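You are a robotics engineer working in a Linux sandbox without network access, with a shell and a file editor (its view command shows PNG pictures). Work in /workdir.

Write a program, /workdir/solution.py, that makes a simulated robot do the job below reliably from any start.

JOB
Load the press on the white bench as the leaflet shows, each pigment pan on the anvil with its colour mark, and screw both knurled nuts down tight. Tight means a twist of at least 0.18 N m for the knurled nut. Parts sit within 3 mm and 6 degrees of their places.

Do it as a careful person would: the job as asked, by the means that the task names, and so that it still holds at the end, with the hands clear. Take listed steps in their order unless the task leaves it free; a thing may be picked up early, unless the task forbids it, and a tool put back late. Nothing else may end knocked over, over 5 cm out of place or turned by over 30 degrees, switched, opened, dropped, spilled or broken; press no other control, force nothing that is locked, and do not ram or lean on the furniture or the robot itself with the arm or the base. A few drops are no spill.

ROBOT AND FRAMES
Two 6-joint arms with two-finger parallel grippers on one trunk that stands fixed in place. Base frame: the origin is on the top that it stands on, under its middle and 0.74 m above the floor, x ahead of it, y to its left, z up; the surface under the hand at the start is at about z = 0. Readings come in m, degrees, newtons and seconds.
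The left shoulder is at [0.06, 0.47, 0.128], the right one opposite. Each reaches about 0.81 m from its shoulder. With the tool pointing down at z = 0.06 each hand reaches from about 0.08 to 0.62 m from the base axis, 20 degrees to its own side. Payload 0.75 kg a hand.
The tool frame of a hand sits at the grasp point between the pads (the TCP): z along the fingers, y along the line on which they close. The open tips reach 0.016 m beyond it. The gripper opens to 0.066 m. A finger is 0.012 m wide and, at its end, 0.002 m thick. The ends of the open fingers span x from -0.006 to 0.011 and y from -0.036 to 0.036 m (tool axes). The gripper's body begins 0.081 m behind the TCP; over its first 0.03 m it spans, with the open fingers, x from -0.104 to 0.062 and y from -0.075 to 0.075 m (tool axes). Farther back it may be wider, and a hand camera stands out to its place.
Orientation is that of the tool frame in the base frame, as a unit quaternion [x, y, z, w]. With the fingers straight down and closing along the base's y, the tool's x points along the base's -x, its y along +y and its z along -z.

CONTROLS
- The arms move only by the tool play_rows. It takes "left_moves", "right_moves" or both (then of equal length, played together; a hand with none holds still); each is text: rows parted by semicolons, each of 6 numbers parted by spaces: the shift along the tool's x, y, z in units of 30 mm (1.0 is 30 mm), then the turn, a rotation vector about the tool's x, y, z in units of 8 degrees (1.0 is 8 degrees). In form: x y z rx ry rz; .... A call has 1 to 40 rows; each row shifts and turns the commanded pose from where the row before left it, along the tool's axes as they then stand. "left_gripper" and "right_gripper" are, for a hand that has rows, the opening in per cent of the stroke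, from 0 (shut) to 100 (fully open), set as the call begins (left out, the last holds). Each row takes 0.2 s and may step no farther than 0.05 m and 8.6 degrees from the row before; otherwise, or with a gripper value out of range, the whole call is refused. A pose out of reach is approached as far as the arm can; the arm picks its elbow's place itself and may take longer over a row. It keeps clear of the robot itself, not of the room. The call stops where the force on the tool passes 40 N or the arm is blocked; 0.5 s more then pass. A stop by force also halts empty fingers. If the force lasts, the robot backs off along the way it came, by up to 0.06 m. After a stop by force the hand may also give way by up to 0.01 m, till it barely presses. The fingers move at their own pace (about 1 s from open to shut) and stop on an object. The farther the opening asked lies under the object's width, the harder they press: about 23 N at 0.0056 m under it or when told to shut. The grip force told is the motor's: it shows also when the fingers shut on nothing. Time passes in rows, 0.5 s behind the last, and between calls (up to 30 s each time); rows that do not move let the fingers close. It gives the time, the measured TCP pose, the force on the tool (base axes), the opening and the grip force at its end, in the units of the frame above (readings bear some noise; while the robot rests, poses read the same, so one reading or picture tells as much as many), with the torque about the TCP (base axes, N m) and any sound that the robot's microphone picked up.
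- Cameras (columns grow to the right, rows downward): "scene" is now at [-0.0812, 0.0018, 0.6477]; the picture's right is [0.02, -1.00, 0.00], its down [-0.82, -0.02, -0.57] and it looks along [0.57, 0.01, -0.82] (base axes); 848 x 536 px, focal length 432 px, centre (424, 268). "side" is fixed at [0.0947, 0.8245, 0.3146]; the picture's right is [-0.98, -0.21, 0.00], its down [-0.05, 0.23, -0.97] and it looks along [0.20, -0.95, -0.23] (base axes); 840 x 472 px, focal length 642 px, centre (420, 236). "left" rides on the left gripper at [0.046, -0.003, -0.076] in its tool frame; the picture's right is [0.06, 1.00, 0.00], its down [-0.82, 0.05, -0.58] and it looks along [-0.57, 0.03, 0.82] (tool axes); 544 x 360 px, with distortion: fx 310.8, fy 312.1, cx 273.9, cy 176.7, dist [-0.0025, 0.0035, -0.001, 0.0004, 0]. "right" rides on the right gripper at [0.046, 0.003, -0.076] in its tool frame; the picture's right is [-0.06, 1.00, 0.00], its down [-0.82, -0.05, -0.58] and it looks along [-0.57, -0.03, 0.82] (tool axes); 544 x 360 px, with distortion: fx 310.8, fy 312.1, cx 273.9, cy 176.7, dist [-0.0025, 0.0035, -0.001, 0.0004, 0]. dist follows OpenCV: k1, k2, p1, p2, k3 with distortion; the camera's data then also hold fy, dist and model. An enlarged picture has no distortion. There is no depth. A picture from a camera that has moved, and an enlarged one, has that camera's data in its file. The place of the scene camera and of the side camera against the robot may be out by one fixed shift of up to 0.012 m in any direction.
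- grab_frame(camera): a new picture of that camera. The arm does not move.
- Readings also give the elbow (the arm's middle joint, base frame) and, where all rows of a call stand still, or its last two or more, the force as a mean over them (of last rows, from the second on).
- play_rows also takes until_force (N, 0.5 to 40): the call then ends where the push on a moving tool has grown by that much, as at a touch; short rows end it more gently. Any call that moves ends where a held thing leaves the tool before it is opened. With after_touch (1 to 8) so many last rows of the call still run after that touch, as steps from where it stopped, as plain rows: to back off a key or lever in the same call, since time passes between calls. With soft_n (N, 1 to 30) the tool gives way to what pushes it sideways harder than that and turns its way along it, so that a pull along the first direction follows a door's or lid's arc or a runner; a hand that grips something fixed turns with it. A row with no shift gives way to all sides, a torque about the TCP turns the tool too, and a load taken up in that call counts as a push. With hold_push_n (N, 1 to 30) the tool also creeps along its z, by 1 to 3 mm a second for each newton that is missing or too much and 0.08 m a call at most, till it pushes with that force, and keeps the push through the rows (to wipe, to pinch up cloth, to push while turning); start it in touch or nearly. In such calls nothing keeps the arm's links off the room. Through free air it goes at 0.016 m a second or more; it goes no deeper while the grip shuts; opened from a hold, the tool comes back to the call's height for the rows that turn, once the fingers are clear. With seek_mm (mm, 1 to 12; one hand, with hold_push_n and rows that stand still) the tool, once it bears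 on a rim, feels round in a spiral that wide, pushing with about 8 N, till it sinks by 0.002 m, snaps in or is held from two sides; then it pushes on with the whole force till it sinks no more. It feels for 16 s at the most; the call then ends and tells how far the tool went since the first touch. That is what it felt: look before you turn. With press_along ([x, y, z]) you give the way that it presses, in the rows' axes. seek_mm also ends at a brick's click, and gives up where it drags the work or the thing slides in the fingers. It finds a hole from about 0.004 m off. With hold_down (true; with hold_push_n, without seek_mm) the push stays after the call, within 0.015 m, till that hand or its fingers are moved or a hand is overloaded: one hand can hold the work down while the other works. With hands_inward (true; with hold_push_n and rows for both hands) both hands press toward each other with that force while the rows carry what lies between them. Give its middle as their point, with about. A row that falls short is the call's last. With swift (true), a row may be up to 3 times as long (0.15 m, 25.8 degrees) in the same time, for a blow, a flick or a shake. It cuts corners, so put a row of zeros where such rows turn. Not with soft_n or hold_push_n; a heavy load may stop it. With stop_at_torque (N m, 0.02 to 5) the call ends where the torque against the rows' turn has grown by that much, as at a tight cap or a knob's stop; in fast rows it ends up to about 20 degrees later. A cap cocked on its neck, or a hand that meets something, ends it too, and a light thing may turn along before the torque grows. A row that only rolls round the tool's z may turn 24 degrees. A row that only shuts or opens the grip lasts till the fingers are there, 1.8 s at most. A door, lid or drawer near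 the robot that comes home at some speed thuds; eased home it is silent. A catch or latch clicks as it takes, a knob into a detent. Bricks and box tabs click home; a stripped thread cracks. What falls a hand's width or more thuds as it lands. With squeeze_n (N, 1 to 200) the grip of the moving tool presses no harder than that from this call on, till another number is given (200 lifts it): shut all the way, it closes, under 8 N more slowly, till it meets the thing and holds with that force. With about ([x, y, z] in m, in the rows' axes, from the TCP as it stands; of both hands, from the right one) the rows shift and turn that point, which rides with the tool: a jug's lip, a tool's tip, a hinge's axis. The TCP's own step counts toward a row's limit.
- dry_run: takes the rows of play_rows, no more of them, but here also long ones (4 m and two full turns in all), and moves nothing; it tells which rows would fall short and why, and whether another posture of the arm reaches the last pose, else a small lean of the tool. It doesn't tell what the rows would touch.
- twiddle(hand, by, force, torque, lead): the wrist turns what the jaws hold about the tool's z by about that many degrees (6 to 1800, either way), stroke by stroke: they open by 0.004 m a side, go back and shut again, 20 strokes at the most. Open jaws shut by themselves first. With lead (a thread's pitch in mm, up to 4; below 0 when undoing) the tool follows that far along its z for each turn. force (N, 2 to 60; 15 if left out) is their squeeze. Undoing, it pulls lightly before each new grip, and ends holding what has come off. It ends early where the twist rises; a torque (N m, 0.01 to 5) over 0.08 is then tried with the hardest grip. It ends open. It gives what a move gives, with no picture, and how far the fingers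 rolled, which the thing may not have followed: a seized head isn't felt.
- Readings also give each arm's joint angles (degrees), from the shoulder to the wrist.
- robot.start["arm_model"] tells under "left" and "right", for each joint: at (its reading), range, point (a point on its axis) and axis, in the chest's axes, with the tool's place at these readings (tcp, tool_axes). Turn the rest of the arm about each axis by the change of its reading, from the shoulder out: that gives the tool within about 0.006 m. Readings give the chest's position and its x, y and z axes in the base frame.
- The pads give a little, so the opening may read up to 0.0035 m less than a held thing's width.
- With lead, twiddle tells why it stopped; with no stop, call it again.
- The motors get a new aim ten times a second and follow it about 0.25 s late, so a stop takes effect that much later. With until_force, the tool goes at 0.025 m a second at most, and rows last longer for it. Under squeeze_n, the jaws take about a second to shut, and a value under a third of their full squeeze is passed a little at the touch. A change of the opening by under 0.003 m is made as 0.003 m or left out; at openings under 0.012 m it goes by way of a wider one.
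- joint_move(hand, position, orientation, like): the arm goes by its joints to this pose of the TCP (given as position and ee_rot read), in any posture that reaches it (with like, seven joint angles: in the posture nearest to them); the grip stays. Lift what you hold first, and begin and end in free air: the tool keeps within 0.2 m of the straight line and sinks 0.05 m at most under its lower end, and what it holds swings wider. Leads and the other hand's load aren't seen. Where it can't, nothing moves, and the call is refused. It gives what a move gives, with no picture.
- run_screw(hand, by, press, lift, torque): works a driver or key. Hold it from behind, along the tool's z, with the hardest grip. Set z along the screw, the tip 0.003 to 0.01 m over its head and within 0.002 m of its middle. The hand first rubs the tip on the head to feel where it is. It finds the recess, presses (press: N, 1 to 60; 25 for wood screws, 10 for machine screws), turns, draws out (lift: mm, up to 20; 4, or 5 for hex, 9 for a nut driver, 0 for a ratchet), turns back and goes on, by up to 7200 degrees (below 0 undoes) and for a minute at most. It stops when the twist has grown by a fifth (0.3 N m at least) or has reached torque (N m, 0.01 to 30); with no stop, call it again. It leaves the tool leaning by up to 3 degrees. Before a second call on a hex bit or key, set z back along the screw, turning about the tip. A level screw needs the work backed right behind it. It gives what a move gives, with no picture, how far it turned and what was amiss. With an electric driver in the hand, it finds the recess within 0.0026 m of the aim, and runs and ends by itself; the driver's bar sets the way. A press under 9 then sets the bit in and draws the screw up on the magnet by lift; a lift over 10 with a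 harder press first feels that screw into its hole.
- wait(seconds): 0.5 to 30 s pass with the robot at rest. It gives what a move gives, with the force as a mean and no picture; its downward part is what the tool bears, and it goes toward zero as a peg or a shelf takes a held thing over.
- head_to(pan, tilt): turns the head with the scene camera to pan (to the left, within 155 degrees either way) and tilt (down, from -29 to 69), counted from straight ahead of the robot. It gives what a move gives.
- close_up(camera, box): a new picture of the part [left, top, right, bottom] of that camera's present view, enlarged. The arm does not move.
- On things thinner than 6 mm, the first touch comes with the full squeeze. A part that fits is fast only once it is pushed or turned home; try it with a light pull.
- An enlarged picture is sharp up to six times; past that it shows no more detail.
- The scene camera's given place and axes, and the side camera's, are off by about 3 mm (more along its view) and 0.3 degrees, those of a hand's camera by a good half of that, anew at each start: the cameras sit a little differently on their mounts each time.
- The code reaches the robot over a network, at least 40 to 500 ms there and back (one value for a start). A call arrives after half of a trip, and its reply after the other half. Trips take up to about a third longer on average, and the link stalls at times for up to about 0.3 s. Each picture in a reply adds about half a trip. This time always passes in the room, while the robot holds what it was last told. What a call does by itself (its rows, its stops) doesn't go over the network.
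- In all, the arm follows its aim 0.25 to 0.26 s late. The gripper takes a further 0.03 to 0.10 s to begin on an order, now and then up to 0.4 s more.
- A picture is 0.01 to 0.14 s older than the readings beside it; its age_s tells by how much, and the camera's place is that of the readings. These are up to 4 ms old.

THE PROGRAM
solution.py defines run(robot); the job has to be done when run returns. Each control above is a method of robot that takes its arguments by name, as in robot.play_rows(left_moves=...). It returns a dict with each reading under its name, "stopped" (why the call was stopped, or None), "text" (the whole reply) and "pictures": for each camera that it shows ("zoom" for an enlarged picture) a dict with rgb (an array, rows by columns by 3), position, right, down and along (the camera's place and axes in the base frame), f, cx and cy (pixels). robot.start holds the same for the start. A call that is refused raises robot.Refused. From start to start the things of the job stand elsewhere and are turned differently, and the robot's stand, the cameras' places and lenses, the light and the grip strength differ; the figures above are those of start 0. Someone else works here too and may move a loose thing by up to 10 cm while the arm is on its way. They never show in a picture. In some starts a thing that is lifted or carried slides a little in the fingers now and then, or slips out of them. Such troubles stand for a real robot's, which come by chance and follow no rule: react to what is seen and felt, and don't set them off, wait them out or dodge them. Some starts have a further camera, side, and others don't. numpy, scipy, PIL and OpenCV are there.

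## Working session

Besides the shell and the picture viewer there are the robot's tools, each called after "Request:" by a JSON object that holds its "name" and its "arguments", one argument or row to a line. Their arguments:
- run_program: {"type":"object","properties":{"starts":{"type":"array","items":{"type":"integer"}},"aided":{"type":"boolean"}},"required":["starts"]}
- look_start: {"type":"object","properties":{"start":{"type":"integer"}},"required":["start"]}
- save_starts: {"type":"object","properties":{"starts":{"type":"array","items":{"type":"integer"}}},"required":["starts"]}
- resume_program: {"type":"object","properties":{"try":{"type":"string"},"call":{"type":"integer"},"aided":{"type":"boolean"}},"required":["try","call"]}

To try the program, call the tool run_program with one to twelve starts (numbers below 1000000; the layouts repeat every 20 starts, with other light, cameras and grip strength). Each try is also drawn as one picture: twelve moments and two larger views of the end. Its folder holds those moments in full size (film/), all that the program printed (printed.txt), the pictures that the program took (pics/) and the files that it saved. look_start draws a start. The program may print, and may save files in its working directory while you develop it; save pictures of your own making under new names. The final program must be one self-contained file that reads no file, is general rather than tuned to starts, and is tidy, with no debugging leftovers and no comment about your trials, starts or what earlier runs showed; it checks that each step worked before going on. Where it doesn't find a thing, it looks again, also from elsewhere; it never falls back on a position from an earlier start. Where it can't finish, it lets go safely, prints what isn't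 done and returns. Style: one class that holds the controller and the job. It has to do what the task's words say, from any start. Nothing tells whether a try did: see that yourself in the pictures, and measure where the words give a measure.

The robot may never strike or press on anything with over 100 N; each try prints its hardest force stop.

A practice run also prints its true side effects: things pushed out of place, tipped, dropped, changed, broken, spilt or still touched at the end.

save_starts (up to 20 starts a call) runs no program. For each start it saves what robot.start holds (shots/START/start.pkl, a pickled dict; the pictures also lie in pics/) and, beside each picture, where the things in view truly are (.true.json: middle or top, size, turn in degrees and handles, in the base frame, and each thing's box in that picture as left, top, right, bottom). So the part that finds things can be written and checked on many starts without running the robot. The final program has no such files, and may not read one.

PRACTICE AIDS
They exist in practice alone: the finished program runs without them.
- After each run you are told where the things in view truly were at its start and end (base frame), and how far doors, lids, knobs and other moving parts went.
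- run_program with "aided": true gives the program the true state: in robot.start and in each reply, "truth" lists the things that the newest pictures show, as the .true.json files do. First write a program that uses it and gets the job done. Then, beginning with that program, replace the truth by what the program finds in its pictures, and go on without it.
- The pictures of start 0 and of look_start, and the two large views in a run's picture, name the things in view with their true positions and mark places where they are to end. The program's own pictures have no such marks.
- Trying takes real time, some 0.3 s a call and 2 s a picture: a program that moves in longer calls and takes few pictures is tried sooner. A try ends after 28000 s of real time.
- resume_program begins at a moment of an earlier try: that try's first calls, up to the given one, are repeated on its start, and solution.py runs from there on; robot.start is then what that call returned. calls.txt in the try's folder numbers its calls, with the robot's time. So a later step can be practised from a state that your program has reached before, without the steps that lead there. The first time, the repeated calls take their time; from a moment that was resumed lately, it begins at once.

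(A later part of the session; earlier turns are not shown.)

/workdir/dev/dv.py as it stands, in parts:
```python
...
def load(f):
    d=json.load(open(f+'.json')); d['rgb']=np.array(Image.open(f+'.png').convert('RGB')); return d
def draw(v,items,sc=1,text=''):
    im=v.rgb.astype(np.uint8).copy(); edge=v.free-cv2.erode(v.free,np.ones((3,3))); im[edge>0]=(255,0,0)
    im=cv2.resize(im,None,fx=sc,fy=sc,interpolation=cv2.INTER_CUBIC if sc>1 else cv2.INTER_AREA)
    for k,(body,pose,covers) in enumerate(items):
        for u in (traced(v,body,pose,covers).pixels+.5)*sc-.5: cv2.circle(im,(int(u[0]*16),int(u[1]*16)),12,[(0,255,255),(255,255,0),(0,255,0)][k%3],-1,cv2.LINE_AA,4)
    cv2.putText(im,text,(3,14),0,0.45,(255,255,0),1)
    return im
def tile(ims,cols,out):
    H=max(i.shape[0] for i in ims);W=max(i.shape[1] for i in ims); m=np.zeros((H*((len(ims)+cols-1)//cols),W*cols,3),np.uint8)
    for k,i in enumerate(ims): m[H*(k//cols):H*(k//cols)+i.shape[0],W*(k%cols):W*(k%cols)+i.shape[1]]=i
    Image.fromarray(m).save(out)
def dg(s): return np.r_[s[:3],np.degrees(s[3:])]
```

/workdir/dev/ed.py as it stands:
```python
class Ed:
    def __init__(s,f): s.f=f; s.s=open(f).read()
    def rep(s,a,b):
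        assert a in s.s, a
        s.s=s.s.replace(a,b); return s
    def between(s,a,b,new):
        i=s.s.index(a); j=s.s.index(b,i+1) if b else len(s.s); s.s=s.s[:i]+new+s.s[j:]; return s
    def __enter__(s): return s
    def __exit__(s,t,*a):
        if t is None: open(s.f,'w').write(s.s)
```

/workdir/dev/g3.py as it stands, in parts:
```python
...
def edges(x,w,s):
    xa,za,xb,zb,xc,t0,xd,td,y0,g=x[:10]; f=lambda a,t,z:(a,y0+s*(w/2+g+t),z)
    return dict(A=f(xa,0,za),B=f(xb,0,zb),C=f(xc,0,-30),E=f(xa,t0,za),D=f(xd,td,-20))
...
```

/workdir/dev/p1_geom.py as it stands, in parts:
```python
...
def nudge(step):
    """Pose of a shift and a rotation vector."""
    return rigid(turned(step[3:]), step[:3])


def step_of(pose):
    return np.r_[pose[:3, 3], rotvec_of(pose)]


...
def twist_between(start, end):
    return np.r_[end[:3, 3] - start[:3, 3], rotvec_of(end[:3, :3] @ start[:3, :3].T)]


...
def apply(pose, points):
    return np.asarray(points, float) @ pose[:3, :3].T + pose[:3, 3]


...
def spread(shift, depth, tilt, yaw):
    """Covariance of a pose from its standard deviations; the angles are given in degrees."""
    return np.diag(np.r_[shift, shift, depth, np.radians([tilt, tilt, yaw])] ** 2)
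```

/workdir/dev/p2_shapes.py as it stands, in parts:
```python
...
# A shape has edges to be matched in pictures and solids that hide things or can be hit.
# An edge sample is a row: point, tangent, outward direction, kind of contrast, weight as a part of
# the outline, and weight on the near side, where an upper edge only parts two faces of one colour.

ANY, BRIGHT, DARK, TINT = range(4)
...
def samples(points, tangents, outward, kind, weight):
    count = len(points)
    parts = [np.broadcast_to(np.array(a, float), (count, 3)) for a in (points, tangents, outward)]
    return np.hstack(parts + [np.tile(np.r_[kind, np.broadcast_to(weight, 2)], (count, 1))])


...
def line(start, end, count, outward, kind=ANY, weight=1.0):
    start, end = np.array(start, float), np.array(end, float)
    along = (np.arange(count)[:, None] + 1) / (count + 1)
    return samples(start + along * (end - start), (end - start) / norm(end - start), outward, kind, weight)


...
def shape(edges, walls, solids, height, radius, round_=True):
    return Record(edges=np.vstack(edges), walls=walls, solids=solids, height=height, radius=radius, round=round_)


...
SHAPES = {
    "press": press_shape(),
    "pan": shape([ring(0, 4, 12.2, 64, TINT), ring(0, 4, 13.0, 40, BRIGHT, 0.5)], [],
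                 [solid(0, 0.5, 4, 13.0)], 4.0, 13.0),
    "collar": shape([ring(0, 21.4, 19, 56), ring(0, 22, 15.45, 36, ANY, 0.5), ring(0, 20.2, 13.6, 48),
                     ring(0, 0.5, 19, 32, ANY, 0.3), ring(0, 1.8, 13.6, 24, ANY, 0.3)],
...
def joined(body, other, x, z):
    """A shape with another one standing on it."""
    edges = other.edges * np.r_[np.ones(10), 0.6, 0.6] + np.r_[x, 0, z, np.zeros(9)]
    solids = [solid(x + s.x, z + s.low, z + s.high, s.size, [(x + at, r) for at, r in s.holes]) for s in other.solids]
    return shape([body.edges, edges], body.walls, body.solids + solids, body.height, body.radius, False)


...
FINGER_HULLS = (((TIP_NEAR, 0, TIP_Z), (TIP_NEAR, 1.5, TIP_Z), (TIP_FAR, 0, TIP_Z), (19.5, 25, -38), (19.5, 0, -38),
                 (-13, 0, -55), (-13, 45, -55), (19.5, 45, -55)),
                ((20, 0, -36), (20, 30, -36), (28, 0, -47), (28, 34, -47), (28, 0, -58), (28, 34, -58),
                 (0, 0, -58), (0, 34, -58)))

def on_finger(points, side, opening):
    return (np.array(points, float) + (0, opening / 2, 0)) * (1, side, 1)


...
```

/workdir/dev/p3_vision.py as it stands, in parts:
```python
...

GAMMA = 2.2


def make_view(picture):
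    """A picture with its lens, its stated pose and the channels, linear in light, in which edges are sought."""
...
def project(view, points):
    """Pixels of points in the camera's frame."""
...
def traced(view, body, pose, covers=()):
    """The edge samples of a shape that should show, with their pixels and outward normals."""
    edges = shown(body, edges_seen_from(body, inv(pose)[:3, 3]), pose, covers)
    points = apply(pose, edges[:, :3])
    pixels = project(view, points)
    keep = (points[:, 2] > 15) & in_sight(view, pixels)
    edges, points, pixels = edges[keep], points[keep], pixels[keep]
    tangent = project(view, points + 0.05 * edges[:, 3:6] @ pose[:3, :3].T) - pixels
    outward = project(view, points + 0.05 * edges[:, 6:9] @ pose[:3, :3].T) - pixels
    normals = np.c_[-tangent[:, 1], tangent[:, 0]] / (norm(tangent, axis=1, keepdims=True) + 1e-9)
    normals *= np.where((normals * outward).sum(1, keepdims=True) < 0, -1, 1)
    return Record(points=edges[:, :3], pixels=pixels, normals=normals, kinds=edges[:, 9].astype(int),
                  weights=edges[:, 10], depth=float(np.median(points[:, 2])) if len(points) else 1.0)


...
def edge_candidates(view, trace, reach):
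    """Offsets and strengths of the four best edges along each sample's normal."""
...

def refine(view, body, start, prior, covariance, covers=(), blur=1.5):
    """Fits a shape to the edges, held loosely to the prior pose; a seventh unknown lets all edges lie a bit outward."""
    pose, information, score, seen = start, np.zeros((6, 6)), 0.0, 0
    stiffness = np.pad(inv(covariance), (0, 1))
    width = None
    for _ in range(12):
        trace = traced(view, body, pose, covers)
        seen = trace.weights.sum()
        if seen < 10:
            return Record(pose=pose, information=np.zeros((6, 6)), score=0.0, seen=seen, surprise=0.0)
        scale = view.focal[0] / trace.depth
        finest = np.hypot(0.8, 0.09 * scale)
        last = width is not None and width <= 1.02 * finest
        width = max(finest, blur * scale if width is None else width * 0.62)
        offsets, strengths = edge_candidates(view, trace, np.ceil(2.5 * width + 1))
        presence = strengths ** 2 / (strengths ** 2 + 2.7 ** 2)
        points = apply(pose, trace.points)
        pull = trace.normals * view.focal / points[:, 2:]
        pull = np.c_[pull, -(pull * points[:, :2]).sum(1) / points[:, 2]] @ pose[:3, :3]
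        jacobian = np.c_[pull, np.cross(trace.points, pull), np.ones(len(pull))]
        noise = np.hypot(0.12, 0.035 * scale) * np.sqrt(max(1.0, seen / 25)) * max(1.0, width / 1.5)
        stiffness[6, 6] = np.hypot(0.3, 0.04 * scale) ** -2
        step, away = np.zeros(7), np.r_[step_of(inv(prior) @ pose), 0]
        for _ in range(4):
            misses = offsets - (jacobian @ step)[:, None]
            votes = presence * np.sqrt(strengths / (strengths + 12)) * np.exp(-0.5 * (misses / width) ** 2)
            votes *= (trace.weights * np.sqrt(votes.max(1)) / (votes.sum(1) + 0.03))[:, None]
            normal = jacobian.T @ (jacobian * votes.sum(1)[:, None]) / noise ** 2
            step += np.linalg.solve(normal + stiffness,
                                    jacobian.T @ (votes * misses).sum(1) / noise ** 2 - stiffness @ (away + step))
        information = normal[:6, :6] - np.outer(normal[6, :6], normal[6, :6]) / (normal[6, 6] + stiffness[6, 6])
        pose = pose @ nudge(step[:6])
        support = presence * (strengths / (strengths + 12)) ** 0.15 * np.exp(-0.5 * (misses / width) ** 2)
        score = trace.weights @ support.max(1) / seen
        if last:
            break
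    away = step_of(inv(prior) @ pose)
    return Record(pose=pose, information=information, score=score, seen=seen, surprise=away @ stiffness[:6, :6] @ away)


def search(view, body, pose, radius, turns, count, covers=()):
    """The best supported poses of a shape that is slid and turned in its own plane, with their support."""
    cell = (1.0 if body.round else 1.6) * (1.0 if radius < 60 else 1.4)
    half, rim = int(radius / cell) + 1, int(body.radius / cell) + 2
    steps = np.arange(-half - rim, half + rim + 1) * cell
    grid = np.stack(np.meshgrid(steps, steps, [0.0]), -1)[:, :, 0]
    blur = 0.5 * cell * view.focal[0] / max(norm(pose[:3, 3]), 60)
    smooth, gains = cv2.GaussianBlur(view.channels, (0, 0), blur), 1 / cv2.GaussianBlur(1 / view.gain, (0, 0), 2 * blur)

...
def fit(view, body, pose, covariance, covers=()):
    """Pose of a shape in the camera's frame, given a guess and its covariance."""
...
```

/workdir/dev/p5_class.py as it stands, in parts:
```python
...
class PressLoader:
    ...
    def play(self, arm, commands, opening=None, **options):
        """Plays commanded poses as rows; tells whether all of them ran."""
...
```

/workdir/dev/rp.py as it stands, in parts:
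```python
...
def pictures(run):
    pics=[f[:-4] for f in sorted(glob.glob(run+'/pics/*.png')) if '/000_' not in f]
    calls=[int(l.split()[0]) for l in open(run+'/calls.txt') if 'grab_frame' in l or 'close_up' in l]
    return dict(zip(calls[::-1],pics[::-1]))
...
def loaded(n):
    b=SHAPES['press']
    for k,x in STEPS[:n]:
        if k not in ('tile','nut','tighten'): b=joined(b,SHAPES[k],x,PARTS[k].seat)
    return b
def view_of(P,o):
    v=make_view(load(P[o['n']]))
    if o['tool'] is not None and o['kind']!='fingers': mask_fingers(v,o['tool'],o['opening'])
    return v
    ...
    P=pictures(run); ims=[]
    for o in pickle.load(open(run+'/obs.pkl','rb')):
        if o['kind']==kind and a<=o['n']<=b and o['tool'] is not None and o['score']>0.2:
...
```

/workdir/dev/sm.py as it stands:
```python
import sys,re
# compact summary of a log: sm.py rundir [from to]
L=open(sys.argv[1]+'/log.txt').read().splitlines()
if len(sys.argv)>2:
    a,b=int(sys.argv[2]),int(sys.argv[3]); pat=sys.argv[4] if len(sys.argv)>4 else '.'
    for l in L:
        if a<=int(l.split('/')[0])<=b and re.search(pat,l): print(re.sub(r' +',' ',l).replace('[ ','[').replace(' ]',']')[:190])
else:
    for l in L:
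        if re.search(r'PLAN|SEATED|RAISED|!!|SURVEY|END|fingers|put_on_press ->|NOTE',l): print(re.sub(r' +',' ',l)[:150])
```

View /tmp/m.png

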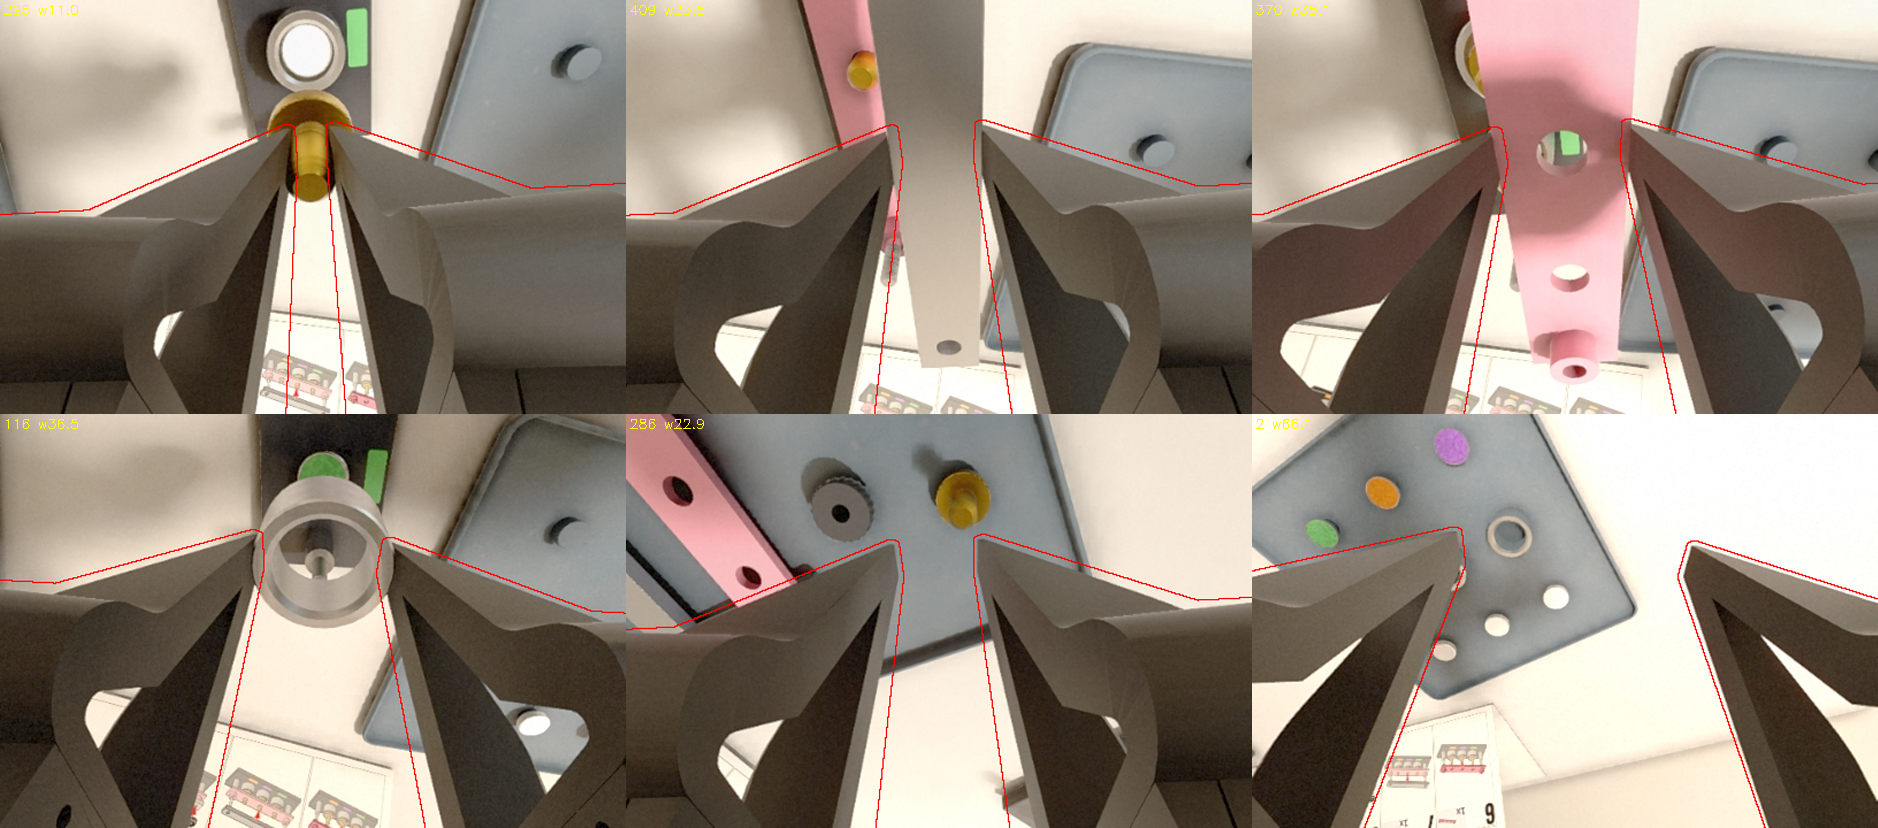

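```bash
cd /workdir/dev; cat > t4.py <<'E'
from rp import *
from scipy.optimize import least_squares
data=[]
for run in ('../runs/023_start6','../runs/023_start0'):
  P=pictures(run); seen=set()
  for o in pickle.load(open(run+'/obs.pkl','rb')):
    if o['tool'] is not None and o['n'] not in seen and o['n']>4 and (o['arm']=='right' or o['n']<130):
        seen.add(o['n'])
        pic=load(P[o['n']])
        if pic['f']>450: continue
        v=make_view(pic)
        for side in (-1,1):
            e=line(on_finger((-1.6,.1,16.3),side,o['opening']),on_finger((-9.1,2*(1-o['opening']/66),-30),side,o['opening']),12,(0,-side,0),DARK)
            t=traced(v,shape([e],[],[],1,1),o['tool'])
            off,st=edge_candidates(v,t,10)
            for k in range(len(off)):
                if st[k,0]>25: data.append((v,o['tool'],o['opening'],side,t.pixels[k]+off[k,0]*t.normals[k],t.points[k,2]))
        v.channels=v.gain=v.rgb=None
print(len(data))
def res(p):
    r=[]
    for v,tool,op,side,u,z in data:
        q=project(v,apply(tool,on_finger([(p[0],p[1],16.3),(p[2],p[3],-30)],side,op))); d=(q[1]-q[0])/norm(q[1]-q[0]); w=u-q[0]
        r.append(side*(d[0]*w[1]-d[1]*w[0]))
    return np.array(r)
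s=least_squares(res,[-1.6,.1,-9,2],loss='cauchy',f_scale=.7); print(s.x); r=res(s.x)
op=np.array([d[2] for d in data]); z=np.array([d[5] for d in data])
for a,b in ((0,15),(15,30),(30,42),(42,60),(60,70)): print(a,b,[round(float(np.median(r[(op>a)&(op<b)&(z>c)&(z<c+12)])),1) for c in (4,-8,-20,-32)])
E
python3 t4.py 2>&1 | grep -v Warn
```

```text
  return _methods._mean(a, axis=axis, dtype=dtype,
  ret = ret.dtype.type(ret / rcount)
899
[ -1.36  -0.22 -14.7    3.66]
0 15 [nan, -0.2, -0.2, -0.4]
15 30 [-0.0, 0.3, -0.4, -0.7]
30 42 [-0.2, -0.1, -0.1, -0.1]
42 60 [0.1, 0.4, 0.6, 0.9]
60 70 [0.2, 0.9, 1.6, 2.8]
```

```bash
cd /workdir/dev; cat > /tmp/e.py <<'E'
import sys; sys.path.insert(0,'/workdir/dev')
from ed import Ed
with Ed('p2_shapes.py') as e:
    e.rep('(-13, 0, -55), (-13, 45, -55), (19.5, 45, -55))','(-19, 3.6, -55), (-19, 45, -55), (19.5, 45, -55))')
    e.rep('(0, 0, -58), (0, 34, -58)))','(0, 4, -58), (0, 34, -58)))')
    e.rep('''# An edge sample is a row: point, tangent, outward direction, kind of contrast, weight as a part of
# the outline, and weight on the near side, where an upper edge only parts two faces of one colour.''',
'''# An edge sample is a row: point, tangent, outward direction, kind of contrast, weight as a part of
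# the outline, weight on the near side (where an upper edge only parts two faces of one colour), and
# the number of the loose piece that it belongs to, if any.''')
    e.rep('np.r_[kind, np.broadcast_to(weight, 2)]','np.r_[kind, np.broadcast_to(weight, 2), 0]')
    e.rep('''    edges = other.edges * np.r_[np.ones(10), 0.6, 0.6] + np.r_[x, 0, z, np.zeros(9)]''',
'''    edges = other.edges * np.r_[np.ones(10), 0.6, 0.6, 0] + np.r_[x, 0, z, np.zeros(9), body.edges[:, 12].max() + 1]''')
    e.rep('"""A shape with another one standing on it."""','"""A shape with another one standing on it as a loose piece."""')
with Ed('p3_vision.py') as e:
    e.rep('''                  weights=edges[:, 10], depth=''','''                  weights=edges[:, 10], pieces=edges[:, 12], depth=''')
    e.between('def refine(','def search(','''def refine(view, body, start, prior, covariance, covers=(), blur=1.5):
    """Fits a shape to the edges, held loosely to the prior pose.

    Further unknowns let all edges lie a bit outward, and each loose piece shift and turn within its play.
    """
    pieces = np.arange(body.edges[:, 12].max()) + 1
    pose, width, extras = start, None, np.zeros(1 + 3 * len(pieces))
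    stiffness = np.diag(np.r_[np.zeros(7), np.tile(PLAY, len(pieces)) ** -2])
    stiffness[:6, :6] = inv(covariance)
    for _ in range(12):
        trace = traced(view, body, pose, covers)
        seen = trace.weights.sum()
        if seen < 10:
            return Record(pose=pose, information=np.zeros((6, 6)), score=0.0, seen=seen, surprise=0.0)
        scale = view.focal[0] / trace.depth
        finest = np.hypot(0.8, 0.09 * scale)
        last = width is not None and width <= 1.02 * finest
        width = max(finest, blur * scale if width is None else width * 0.62)
        points = apply(pose, trace.points)
        pull = trace.normals * view.focal / points[:, 2:]
        pull = np.c_[pull, -(pull * points[:, :2]).sum(1) / points[:, 2]] @ pose[:3, :3]
        pull = np.c_[pull, np.cross(trace.points, pull)]
        jacobian = np.hstack([pull, np.ones((len(pull), 1))] + [pull[:, (0, 1, 5)] * (trace.pieces == k)[:, None] for k in pieces])
        trace.pixels += trace.normals * (jacobian[:, 6:] @ extras)[:, None]
        offsets, strengths = edge_candidates(view, trace, np.ceil(2.5 * width + 1))
        presence = strengths ** 2 / (strengths ** 2 + 2.7 ** 2)
        noise = np.hypot(0.12, 0.035 * scale) * np.sqrt(max(1.0, seen / 25)) * max(1.0, width / 1.5)
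        stiffness[6, 6] = np.hypot(0.3, 0.04 * scale) ** -2
        step, away = np.zeros(len(stiffness)), np.r_[step_of(inv(prior) @ pose), extras]
        for _ in range(4):
            misses = offsets - (jacobian @ step)[:, None]
            votes = presence * np.sqrt(strengths / (strengths + 12)) * np.exp(-0.5 * (misses / width) ** 2)
            votes *= (trace.weights * np.sqrt(votes.max(1)) / (votes.sum(1) + 0.03))[:, None]
            normal = jacobian.T @ (jacobian * votes.sum(1)[:, None]) / noise ** 2
            step += np.linalg.solve(normal + stiffness,
                                    jacobian.T @ (votes * misses).sum(1) / noise ** 2 - stiffness @ (away + step))
        pose, extras = pose @ nudge(step[:6]), extras + step[6:]
        if last:
            break
    information = normal[:6, :6] - normal[:6, 6:] @ np.linalg.solve((normal + stiffness)[6:, 6:], normal[6:, :6])
    support = presence * (strengths / (strengths + 12)) ** 0.15 * np.exp(-0.5 * (misses / width) ** 2)
    away = np.r_[step_of(inv(prior) @ pose), 0, extras[1:]]
    return Record(pose=pose, information=information, score=trace.weights @ support.max(1) / seen, seen=seen,
                  surprise=away @ stiffness @ away)


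''')
    e.rep('GAMMA = 2.2\n','GAMMA = 2.2\nPLAY = np.array([0.7, 0.7, 0.005])\n')
E
python3 /tmp/e.py; cat > t3.py <<'E'
from rp import *
np.set_printoptions(precision=2, suppress=True, linewidth=200)
run=sys.argv[1]; ns=list(map(int,sys.argv[2:])); P=pictures(run); ims=[]
for o in pickle.load(open(run+'/obs.pkl','rb')):
    if o['kind']=='press' and o['n'] in ns:
        v=view_of(P,o); cov=[(SHAPES[k],p) for k,p in o['covers']]; body=loaded(o['loaded'])
        f=fit(v,body,o['guess'],spread(2,2,1,1),cov)
        tool=o['world']@inv(f.pose)@o['tool']
        sd=dg(np.sqrt(np.diag(inv(f.information+np.eye(6)*1e-6))))
        print(o['n'],'%.2f/%d/%d'%(f.score,f.seen,f.surprise),'err',dg(twist_between(o['reading'],tool)),'sd',sd)
        u=traced(v,body,f.pose,cov).pixels; 
        v.rgb=(v.rgb/255)**.7*255
        im=draw(v,[(body,f.pose,cov)],3)
        ims.append(im[:900,max(0,int(np.median(u[:,0])*3)-230):][:,:460])
tile(ims,4,'/tmp/m.png')
E
python3 t3.py ../runs/023_start0 393 395 398;  python3 t3.py ../runs/023_start6 370 373 376 398 409 412 414 430 441;  python3 t3.py ../runs/023_start6  409 412 414 441 >/dev/null
```

```text
393 0.83/102/18 err [-2.63  3.74 -0.34  1.51  0.19  0.74] sd [0.08 0.07 0.17 0.08 0.18 0.08]
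395 0.74/132/21 err [-2.47  3.52 -0.48  1.65  0.26  0.81] sd [0.09 0.08 0.16 0.1  0.15 0.09]
398 0.77/129/52 err [-3.35  4.07 -0.84  1.55  0.08  0.63] sd [0.24 0.08 0.22 0.1  0.15 0.1 ]
370 0.81/59/25 err [-0.75 -3.36 -4.29 -3.93 -4.05  3.59] sd [0.18 0.1  0.23 0.09 0.19 0.11]
373 0.78/115/5 err [-1.9  -3.93 -4.42 -3.78 -4.11  3.85] sd [0.23 0.08 0.21 0.09 0.16 0.09]
376 0.78/144/12 err [ 0.48 -4.13 -4.38 -3.82 -3.42  4.09] sd [0.09 0.07 0.15 0.1  0.16 0.09]
398 0.79/137/3 err [-0.09 -3.66 -4.27 -4.09 -3.35  4.2 ] sd [0.08 0.03 0.13 0.05 0.12 0.04]
409 0.77/60/21 err [ 0.18 -2.22 -3.15 -4.39 -2.8   3.05] sd [0.8  0.27 0.75 0.11 0.44 0.18]
412 0.71/67/13 err [ 0.15 -4.14 -7.1  -3.73 -4.52  3.91] sd [0.64 0.2  0.58 0.12 0.29 0.14]
414 0.67/62/5 err [-1.8  -4.01 -8.65 -3.11 -5.04  3.1 ] sd [0.73 0.21 0.65 0.39 0.3  0.14]
430 0.77/135/3 err [ 0.21 -3.18 -4.63 -4.07 -3.52  3.97] sd [0.08 0.03 0.13 0.06 0.11 0.04]
441 0.82/56/13 err [-2.71 -1.85 -3.35 -4.21 -3.24  3.17] sd [0.45 0.38 0.8  0.05 0.23 0.21]
```

View /tmp/m.png

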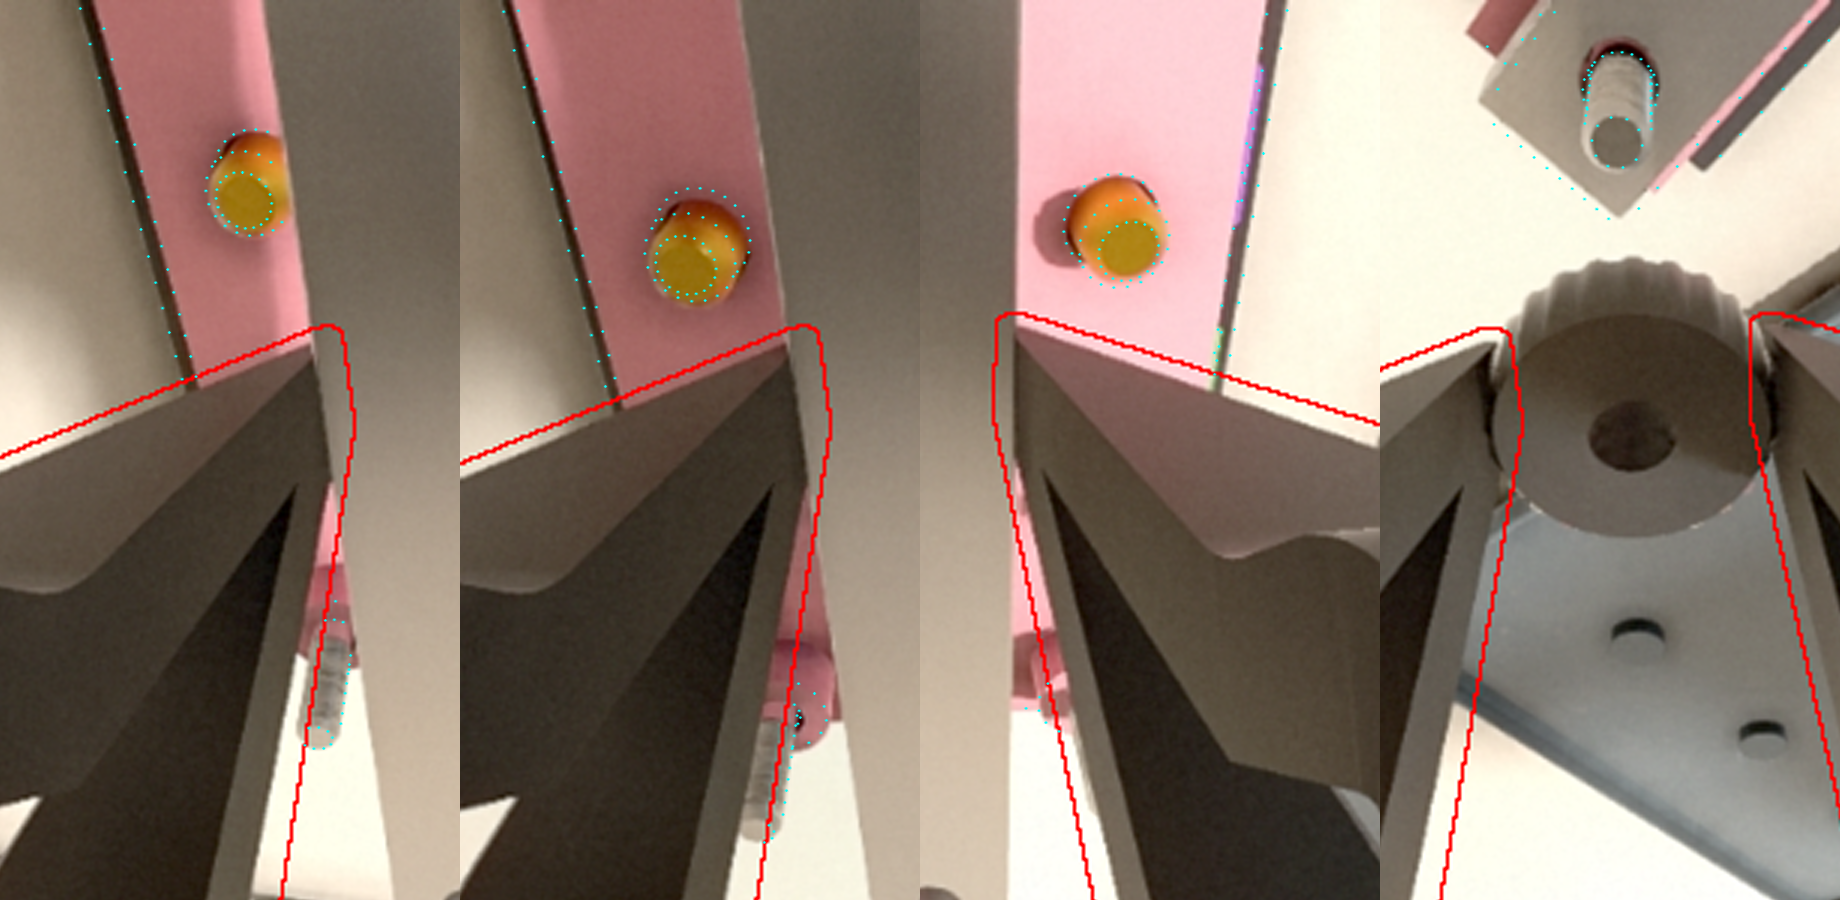

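```bash
cd /workdir; grep -h "found" runs/023_start6/log.txt | cut -c1-520 | sed 's/, /,/g'; grep -h "found" runs/023_start0/log.txt | sed 's/, /,/g' | sed "s/('\(pan\|collar\|tile\)',[^)]*),//g" | cut -c1-300; python3 dev/sm.py runs/023_start0 283 304 'see pl|mv|ap|NOTE|!!' | cut -c1-150; python3 dev/sm.py runs/023_start0 347 362 'see pl|mv|ap|NOTE|!!' | cut -c1-150;  python3 dev/sm.py runs/023_start6 135 153 'see col|mv|ap|NOTE|!!' | cut -c1-150
```

```text
15/22 found [('press',[233,-7,0]),('plate',[372,-317,13]),('bar',[440,-321,13]),('collar',[326,248,4]),('collar',[336,176,4]),('collar',[316,320,4]),('pan',[246,236,13]),('pan',[256,164,13]),('pan',[236,308,13]),('plunger',[251,-370,4]),('plunger',[258,-250,4]),('plunger',[255,-310,4]),('tile',[406,260,10]),('tile',[416,188,10]),('tile',[395,332,10]),('nut',[305,-353,4]),('nut',[310,-273,4])] head [-3.7 -4.   8.1  0.4 -0.1 -0. ]
147/293 found [('press',[234,-6,0]),('plate',[373,-316,13]),('bar',[441,-320,13]),('collar',[317,321,-1]),('plunger',[252,-369,4]),('plunger',[260,-249,4]),('plunger',[256,-309,4]),('tile',[409,261,8]),('tile',[419,188,10]),('tile',[397,333,10]),('nut',[306,-352,4]),('nut',[311,-272,4]),('collar',[255,279,4])] head [-4.  -4.4  7.6  0.4 -0.2  0. ]
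15/21 found [('press',[295,-33,0]),('plate',[385,-321,13]),('bar',[453,-320,13]),('plunger',[268,-383,4]),('plunger',[268,-323,4]),('plunger',[267,-263,4]),('nut',[320,-282,4]),('nut',[321,-362,4])] head [-4.  -3.1  9.6  0.3 -0.1  0. ]
298/563 found [('press',[296,-33,0]),('plate',[387,-321,14]),('bar',[456,-320,14]),('plunger',[272,-383,4]),('plunger',[271,-323,4]),('nut',[322,-282,4]),('nut',[324,-362,5]),('plunger',[270,-272,4])] head [-3.4 -3.2  5.8  0.  -0.3  0.3]
356/667 found [('press',[296,-33,0]),('plate',[387,-321,15]),('bar',[455,-319,14]),('nut',[323,-282,5]),('nut',[325,-362,4]),('plunger',[263,-307,4])] head [-2.6 -3.6  6.   0.1 -0.2  0.3]
283/539 mv 26 z241.3 miss [-1.2 -1.1 -2.3 0.9 0.6 0.1] bias [0. 0. 0. 0. 0. 0.] F [6.5 -3.5 3.6] w36.0 post [101. 94. 2.]
284/543 mv 16 z103.7 miss [0.2 0. -0.6 -0.3 -0.2 0.1] bias [0. 0. 0. 0. 0. 0.] F [1.2 0.1 5.] w23.4 post [110. 65. -30.]
285/543 see plunger ok 0.61/104/1 [0.7 -7.7 2.5 -0.7 -0.4 0.] sd [8.8 8.8 5.9 2.9 2.9 4.1]
285/543 see plunger ok 0.73/101/1 [0.7 -0.2 -3.5 0.2 0.6 0.3] sd [3.7 2.1 3.2 1.9 1.9 4.]
285/543 see plunger ok 0.87/30/1 [0.5 -1.7 -2.1 -0.2 -0.8 0.2] sd [2. 0.9 3.1 1.4 1.7 3.4]
285/543 see plate ok 0.84/62/6 [-0.6 1.2 -1.5 0.6 0.3 -0.3] sd [1.1 0.7 2.3 1.1 0.9 0.5]
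286/548 ap z45.8 miss [-0.1 -1.9 -1.6 -0.5 -0. 0.] bias [0. 0. 0. 0. 0. 0.] F [0.8 1.6 4.8] w23.4 post [116. 53. -28.]
287/550 ap z45.8 miss [0.2 0. 0.3 -0.1 0.1 -0.1] bias [-0.1 -1.6 -1.4 -0.5 -0. 0.] F [2. 1.8 3.9] w23.4 post [116. 53. -29.]
288/550 see plunger ok 0.77/98/2z [0.3 1. -1.1 -0.6 0.2 -0.] sd [0.9 0.9 1.1 0.6 0.5 3.2]
289/553 ap z33.6 miss [0.3 0.1 0.1 -0.1 0.2 -0.1] bias [-0.1 -1.6 -1.4 -0.5 -0. 0.] F [1.1 1. 4.6] w23.4 post [117. 50. -29.]
291/556 mv 5 z68.1 miss [0.9 0.4 1.6 0.3 -0.2 -0.] bias [-0.1 -1.6 -1.4 -0.5 -0. 0.] F [0.8 -0.2 -8.2] w11.1 post [114. 58. -29.]
292/558 !! play_rows stopped in row 6 (right hand): the held thing left the tool; the commanded pose is now the measured one {}
292/558 mv 19 z146.7 miss [69.4 205.9 3. 0.2 -0.3 -43.9] bias [0. 0. 0. 0. 0. 0.] F [-2.4 -0.9 -0.7] w0.0 post [105. 73. -29.]
292/558 NOTE lost hold plunger 0.0
293/562 mv 14 z241.3 miss [-1.6 -3.6 -2. -0.5 0.4 0.2] bias [0. 0. 0. 0. 0. 0.] F [5.3 3.7 2.4] w0.0 post [101. 93. 0.]
298/563 see plunger ok 0.74/104/1z [-4. 3. 7.2 -0. -0.6 -0.] sd [10.2 10.2 1. 0.1 0.2 3.]
299/571 mv 17 z103.3 miss [-0.1 0.2 0.6 0.2 -0.2 0.2] bias [0. 0. 0. 0. 0. 0.] F [1. 0.8 4.6] w23.1 post [111. 65. 2.]
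300/571 see plunger ok 0.67/104/1 [0. 0.1 2.5 0.5 -0.5 -0.1] sd [2.8 2.8 1.8 0.7 0.7 3.2]
300/571 see plunger ok 0.73/21/3 [-0.8 -0.7 2. -4.4 1.4 -0.1] sd [1.4 1.4 1.5 0.7 0.7 3.]
300/571 see plate ok 0.90/40/6 [0.5 1.7 1.5 0.3 -0.2 -0.] sd [0.5 0.4 0.8 0.5 0.4 0.3]
301/575 ap z45.9 miss [1. -0.8 -0.4 0.2 -0.3 0.1] bias [0. 0. 0. 0. 0. 0.] F [1.2 2.1 4.5] w23.1 post [117. 54. 3.]
302/575 see plunger ok 0.67/100/5z [1. 0.4 -3. -0.5 0.7 -0.1] sd [0.9 0.9 1.3 0.6 0.6 3.2]
303/578 ap z32.3 miss [0.3 -0.5 -0.2 0.2 -0.3 -0.1] bias [0. 0. 0. 0. 0. 0.] F [0.1 1.5 5.5] w23.1 post [118. 51. 2.]
347/654 see plunger ok 0.75/89/6z [0. 0.1 -1.1 0.8 0.5 -0.] sd [0.3 0.2 0.9 1.9 1.9 1.]
348/662 mv 25 z103.3 miss [0.5 -0.7 0.7 -0.5 -0.2 0.1] bias [0. 0. 0. 0. 0. 0.] F [0.6 1.1 5.8] w23.1 post [124. 63. -6.]
349/662 see plunger NO 0.07/102/23 [14.2 1.5 5. -1.4 6.8 -0.1] sd [4. 4. 2.3 1. 1. 3.2]
349/662 see plunger NO 0.15/101/26 [-2. 31.7 -5.3 3.7 5.9 -0.] sd [7.2 7.2 3. 1. 1. 4.4]
350/662 see plunger NO 0.02/82/10z [21.8 6.9 0.8 0. -0.4 -0.] sd [7.2 7.2 3.1 1. 1. 4.4]
351/666 mv 15 z241.3 miss [-1.9 -2.5 -1.7 -0.8 0.4 -0.4] bias [0. 0. 0. 0. 0. 0.] F [4.2 2.4 1.5] w23.1 post [102. 92. 1.]
356/667 see plunger ok 0.78/105/0z [-2.3 2. 4.2 -0. -0.6 -0.] sd [10.2 10.2 0.9 0.1 0.2 3.]
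357/675 mv 17 z103.3 miss [-0.1 0.6 -0.8 -0.3 -0. 0.3] bias [0. 0. 0. 0. 0. 0.] F [0.7 0.4 5.2] w23.1 post [118. 63. 6.]
358/675 see plunger ok 0.67/102/1 [-1.4 0.4 3.4 0.7 0.9 -0.] sd [4.5 4.5 2.8 1.1 1.1 3.2]
358/675 see plate ok 0.88/90/3 [-0.1 -0.9 -1.8 0.4 0.5 -0.4] sd [0.3 0.5 1.1 0.8 0.6 0.4]
359/679 ap z46.2 miss [0.5 -1.5 0.2 0.1 -0.4 -0.1] bias [0. 0. 0. 0. 0. 0.] F [-0.3 0.1 3.9] w23.1 post [122. 53. 6.]
360/681 ap z46.2 miss [-0.2 0.4 -0.9 -0.3 0.1 0.] bias [0.3 -1.4 0.2 0.1 -0.3 -0.1] F [0.4 1.9 5.5] w23.1 post [123. 52. 6.]
361/681 see plunger ok 0.77/99/1z [-0.1 0.1 -1. 0.2 0.4 0.] sd [1. 0.9 1.3 0.6 0.6 3.2]
362/684 ap z33.7 miss [-0. -0.1 -0.5 -0.1 0.3 0.2] bias [0.3 -1.4 0.2 0.1 -0.3 -0.1] F [1.2 1.3 5.] w23.1 post [124. 49. 5.]
135/273 see collar ok 0.86/126/3z [-0.2 0.1 -0.3 -0.1 0.2 0.] sd [0.3 0.2 0.8 1.4 1.4 1.]
136/280 mv 23 z90.3 miss [0.8 0.3 0.2 0.6 -0.2 -0.2] bias [0. 0. 0. 0. 0. 0.] F [1.3 -1.6 5.3] w49.3 post [99. 66. -21.]
137/280 see collar ok 0.79/134/4 [4.4 -6.4 1. -0.4 -0.5 0.] sd [3.9 4. 2.2 1. 1. 3.2]
138/284 ap z47.6 miss [0.6 0.5 -0.5 0.4 -0.2 -0.1] bias [0. 0. 0. 0. 0. 0.] F [1.9 -0.8 4.9] w49.3 post [102. 59. -22.]
139/284 see collar NO 0.03/133/28z [2.6 -2.6 1.8 1.3 2. 0.4] sd [0.8 0.8 1. 0.7 0.6 3.2]
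140/284 see collar NO 0.05/133/26 [2.1 1.7 2.2 -3.8 4.7 0.1] sd [0.8 0.8 1.1 0.7 0.6 3.2]
140/284 see collar NO 0.11/133/28 [28.1 12.2 -1.1 1.9 -1.3 0.1] sd [6. 6.1 2.3 0.7 0.6 4.4]
141/284 see collar NO 0.05/115/10z [14.4 -5.5 -0.1 -1.8 0.7 -0.1] sd [6.1 6.1 2.3 0.7 0.6 4.4]
142/292 mv 22 z241.3 miss [-3.8 0.3 -0.3 1.2 0.2 0.1] bias [0. 0. 0. 0. 0. 0.] F [7.3 -2.5 4.1] w49.3 post [99. 95. -2.]
147/293 see collar ok 0.76/133/14z [11.7 9.6 -22. -0. 1.1 -0.] sd [10.3 10.2 1.3 0.2 0.2 3.]
148/301 mv 17 z92.3 miss [-0.4 1. -0.1 0.5 -0. -0.1] bias [0. 0. 0. 0. 0. 0.] F [0.8 -1.5 4.9] w49.3 post [114. 64. 26.]
149/301 see collar ok 0.81/133/0 [0.8 -0.1 -1.4 0.4 -0.7 -0.1] sd [3.4 3.4 2.3 1. 1. 3.2]
149/301 see collar ok 0.42/58/27 [-0.5 -6.6 -4.8 5.4 0.1 -0.8] sd [1.8 1.8 1.8 0.9 0.9 3.1]
150/306 ap z50.0 miss [0.2 1.6 0.4 0.6 -0.4 0.2] bias [0. 0. 0. 0. 0. 0.] F [0.9 -0.3 4.5] w49.3 post [118. 54. 22.]
151/308 ap z50.0 miss [-0.3 0.9 -0.4 0.1 0.3 -0.1] bias [0.1 1.3 0.3 0.5 -0.3 0.1] F [1.7 -0.3 5.3] w49.3 post [118. 54. 23.]
152/308 see collar ok 0.76/133/12z [-1.1 -1.7 2.5 2. -1. 0.1] sd [0.8 0.9 1.2 0.8 0.7 3.2]
153/311 ap z35.5 miss [0.2 -0.5 0.5 -0.2 -0.1 -0.2] bias [0.1 1.3 0.3 0.5 -0.3 0.1] F [1.2 0.9 4.4] w49.3 post [119. 52. 25.]
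```

```bash
cd /workdir; cat runs/022_start5/printed.txt | cut -c1-150 | tail -30; python3 dev/sm.py runs/022_start5 0 9999 'sweep|stroke' | cut -c1-140 | tail -24; grep -h "see tile" runs/023_start0/log.txt runs/023_start6/log.txt | grep -E '^(216|217|249|250|281|282|227|228|252|253)/' | cut -c1-100 | sed 's/  */ /g'
```

```text
Not finished: stop
629/1353 sweep [0. -0.1 0.4 0.5 -0.2 -3.2] F [0.6 -1.3 2.] T 0.43 w25.7
630/1355 sweep [0. -0.1 0.4 0.4 -0.2 -3.5] F [1.6 -1.3 4.7] T 0.53 w25.7
631/1357 sweep [-0. -0.2 0.7 0.3 -0.1 -3.6] F [-0.6 -9.8 -2.2] T 0.5 w25.7
637/1368 sweep [0.5 -0.1 0.6 0.1 0.1 -1.] F [-2.6 -13.2 0.3] T 0.14 w26.0
638/1370 sweep [0.3 0.2 0.7 0.2 0.1 -1.8] F [-2.1 -16.8 -1.2] T 0.23 w25.7
639/1372 sweep [0.2 0.3 0.7 0.3 0.2 -3.2] F [0.3 -15.7 1.] T 0.48 w25.7
640/1374 sweep [0.2 0.2 0.7 0.3 0.1 -3.7] F [-1.7 -15.6 0.4] T 0.53 w26.0
641/1376 sweep [0.1 0.2 0.7 0.4 0.3 -3.8] F [2.2 3.8 8.6] T 0.57 w26.0
642/1378 sweep [0. 0.3 0.7 0.3 0.2 -4.2] F [-1.6 -15.3 0.] T 0.68 w26.0
643/1380 sweep [0. 0.4 0.8 0.4 0.3 -4.3] F [0.1 -6.8 7.7] T 0.72 w26.0
644/1382 sweep [0. 0.3 1. 0.5 0.3 -4.5] F [-1.5 -16.3 0.2] T 0.72 w26.0
650/1393 sweep [0.5 -0.6 0.5 -0.1 0.1 -2.1] F [-2.1 -15.2 -0.5] T 0.3 w27.9
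651/1395 sweep [0.5 -0.5 0.6 -0.1 0.1 -1.9] F [-1.8 -15.9 -0.4] T 0.25 w27.9
652/1397 sweep [0.6 -0.5 0.6 -0. 0.1 -1.7] F [-1.8 -15.3 1.2] T 0.2 w27.6
653/1399 sweep [0.7 -0.6 0.6 -0. 0.1 -1.2] F [-1.9 -13.7 2.4] T 0.12 w27.6
654/1401 sweep [0.7 -0.6 0.6 -0.1 0.1 -0.8] F [-0.9 -8.3 1.] T 0.08 w27.3
655/1403 sweep [0.6 -0.6 0.6 -0. 0. -0.6] F [-1.3 -7.7 0.] T 0.05 w27.0
656/1405 sweep [0.4 -0.5 0.7 0. 0.1 -0.4] F [-1. -6.5 2.] T 0.03 w26.4
657/1407 sweep [0.3 -0.5 0.7 -0. 0. -0.4] F [-0.8 -6.5 0.4] T 0.02 w26.4
658/1409 sweep [0.3 -0.5 0.8 -0.1 0. -1.3] F [-0.7 -6. 3.1] T 0.15 w26.0
659/1411 sweep [0.5 -0.7 0.8 -0.1 0. -2.3] F [-0.3 -5. 3.3] T 0.34 w25.7
660/1413 sweep [0.6 -1. 1. -0.1 0.1 -3.5] F [0. -4.2 3.7] T 0.55 w25.7
661/1416 sweep [0.8 -1.2 1. -0.1 0.2 -4.] F [2.2 3.2 5.2] T 0.66 w26.0
662/1418 sweep [0.9 -1.4 1. -0.2 0.3 -4.6] F [0. -5.8 1.4] T 0.73 w26.0
216/405 see tile NO 0.69/16/6 [ 2.8 0.8 -2.4 4. -3.2 0.1] sd [1.5 1.5 1.5 3. 3. 1. ]
217/405 see tile ok 0.67/55/4z [-0.6 -0.1 2. 1.4 -4.6 0. ] sd [1.5 1.5 1.5 3. 3. 1. ]
249/469 see tile ok 0.67/21/5 [ 2.3 -0.7 -2.3 -2.9 -3.8 -0. ] sd [1.5 1.5 1.5 3. 3. 1. ]
250/469 see tile ok 0.81/61/27z [-1.6 0.3 1.6 1.1 2.4 0. ] sd [0.5 0.2 1.1 1.9 1.9 1. ]
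252/475 see tile ok 0.76/87/18 [-0.1 -1.5 -2.6 -2.3 11.7 -0. ] sd [3.9 3.8 2.3 1. 1. 3.2]
281/532 see tile NO 0.38/87/111 [ 0.8 3.3 14.3 -22. 14.9 -0.5] sd [1.5 1.5 1.5 3. 3. 1. 
282/532 see tile ok 0.68/65/7z [ 0. -0.3 1.8 -2.3 -6.9 -0. ] sd [1.5 1.5 1.5 3. 3. 1. ]
227/450 see tile NO 0.85/15/10 [-1.7 1.3 1.2 10.5 1.8 0.5] sd [1.5 1.5 1.5 3. 3. 1. ]
228/450 see tile ok 0.75/50/2z [-1.6 0.4 1. -0.5 0.3 0. ] sd [1.5 1.5 1.5 3. 3. 1. ]
252/499 see tile ok 0.77/36/5 [ 1.3 -1.9 -1.5 -5.7 -1.9 0. ] sd [1.5 1.5 1.5 3. 3. 1. ]
253/499 see tile ok 0.82/48/26z [-0.8 0.7 0.8 3.1 1. -0. ] sd [0.4 0.3 1.1 1.9 1.9 1. ]
281/557 see tile ok 0.71/35/6 [ 1.7 2. -1.5 5.2 -4.1 -0.1] sd [1.5 1.5 1.5 3. 3. 1. ]
282/557 see tile ok 0.57/46/41z [-1.3 -0.6 0.9 -0.2 4.7 -0.2] sd [0.4 0.2 1.2 2. 1.9 1. ]
```

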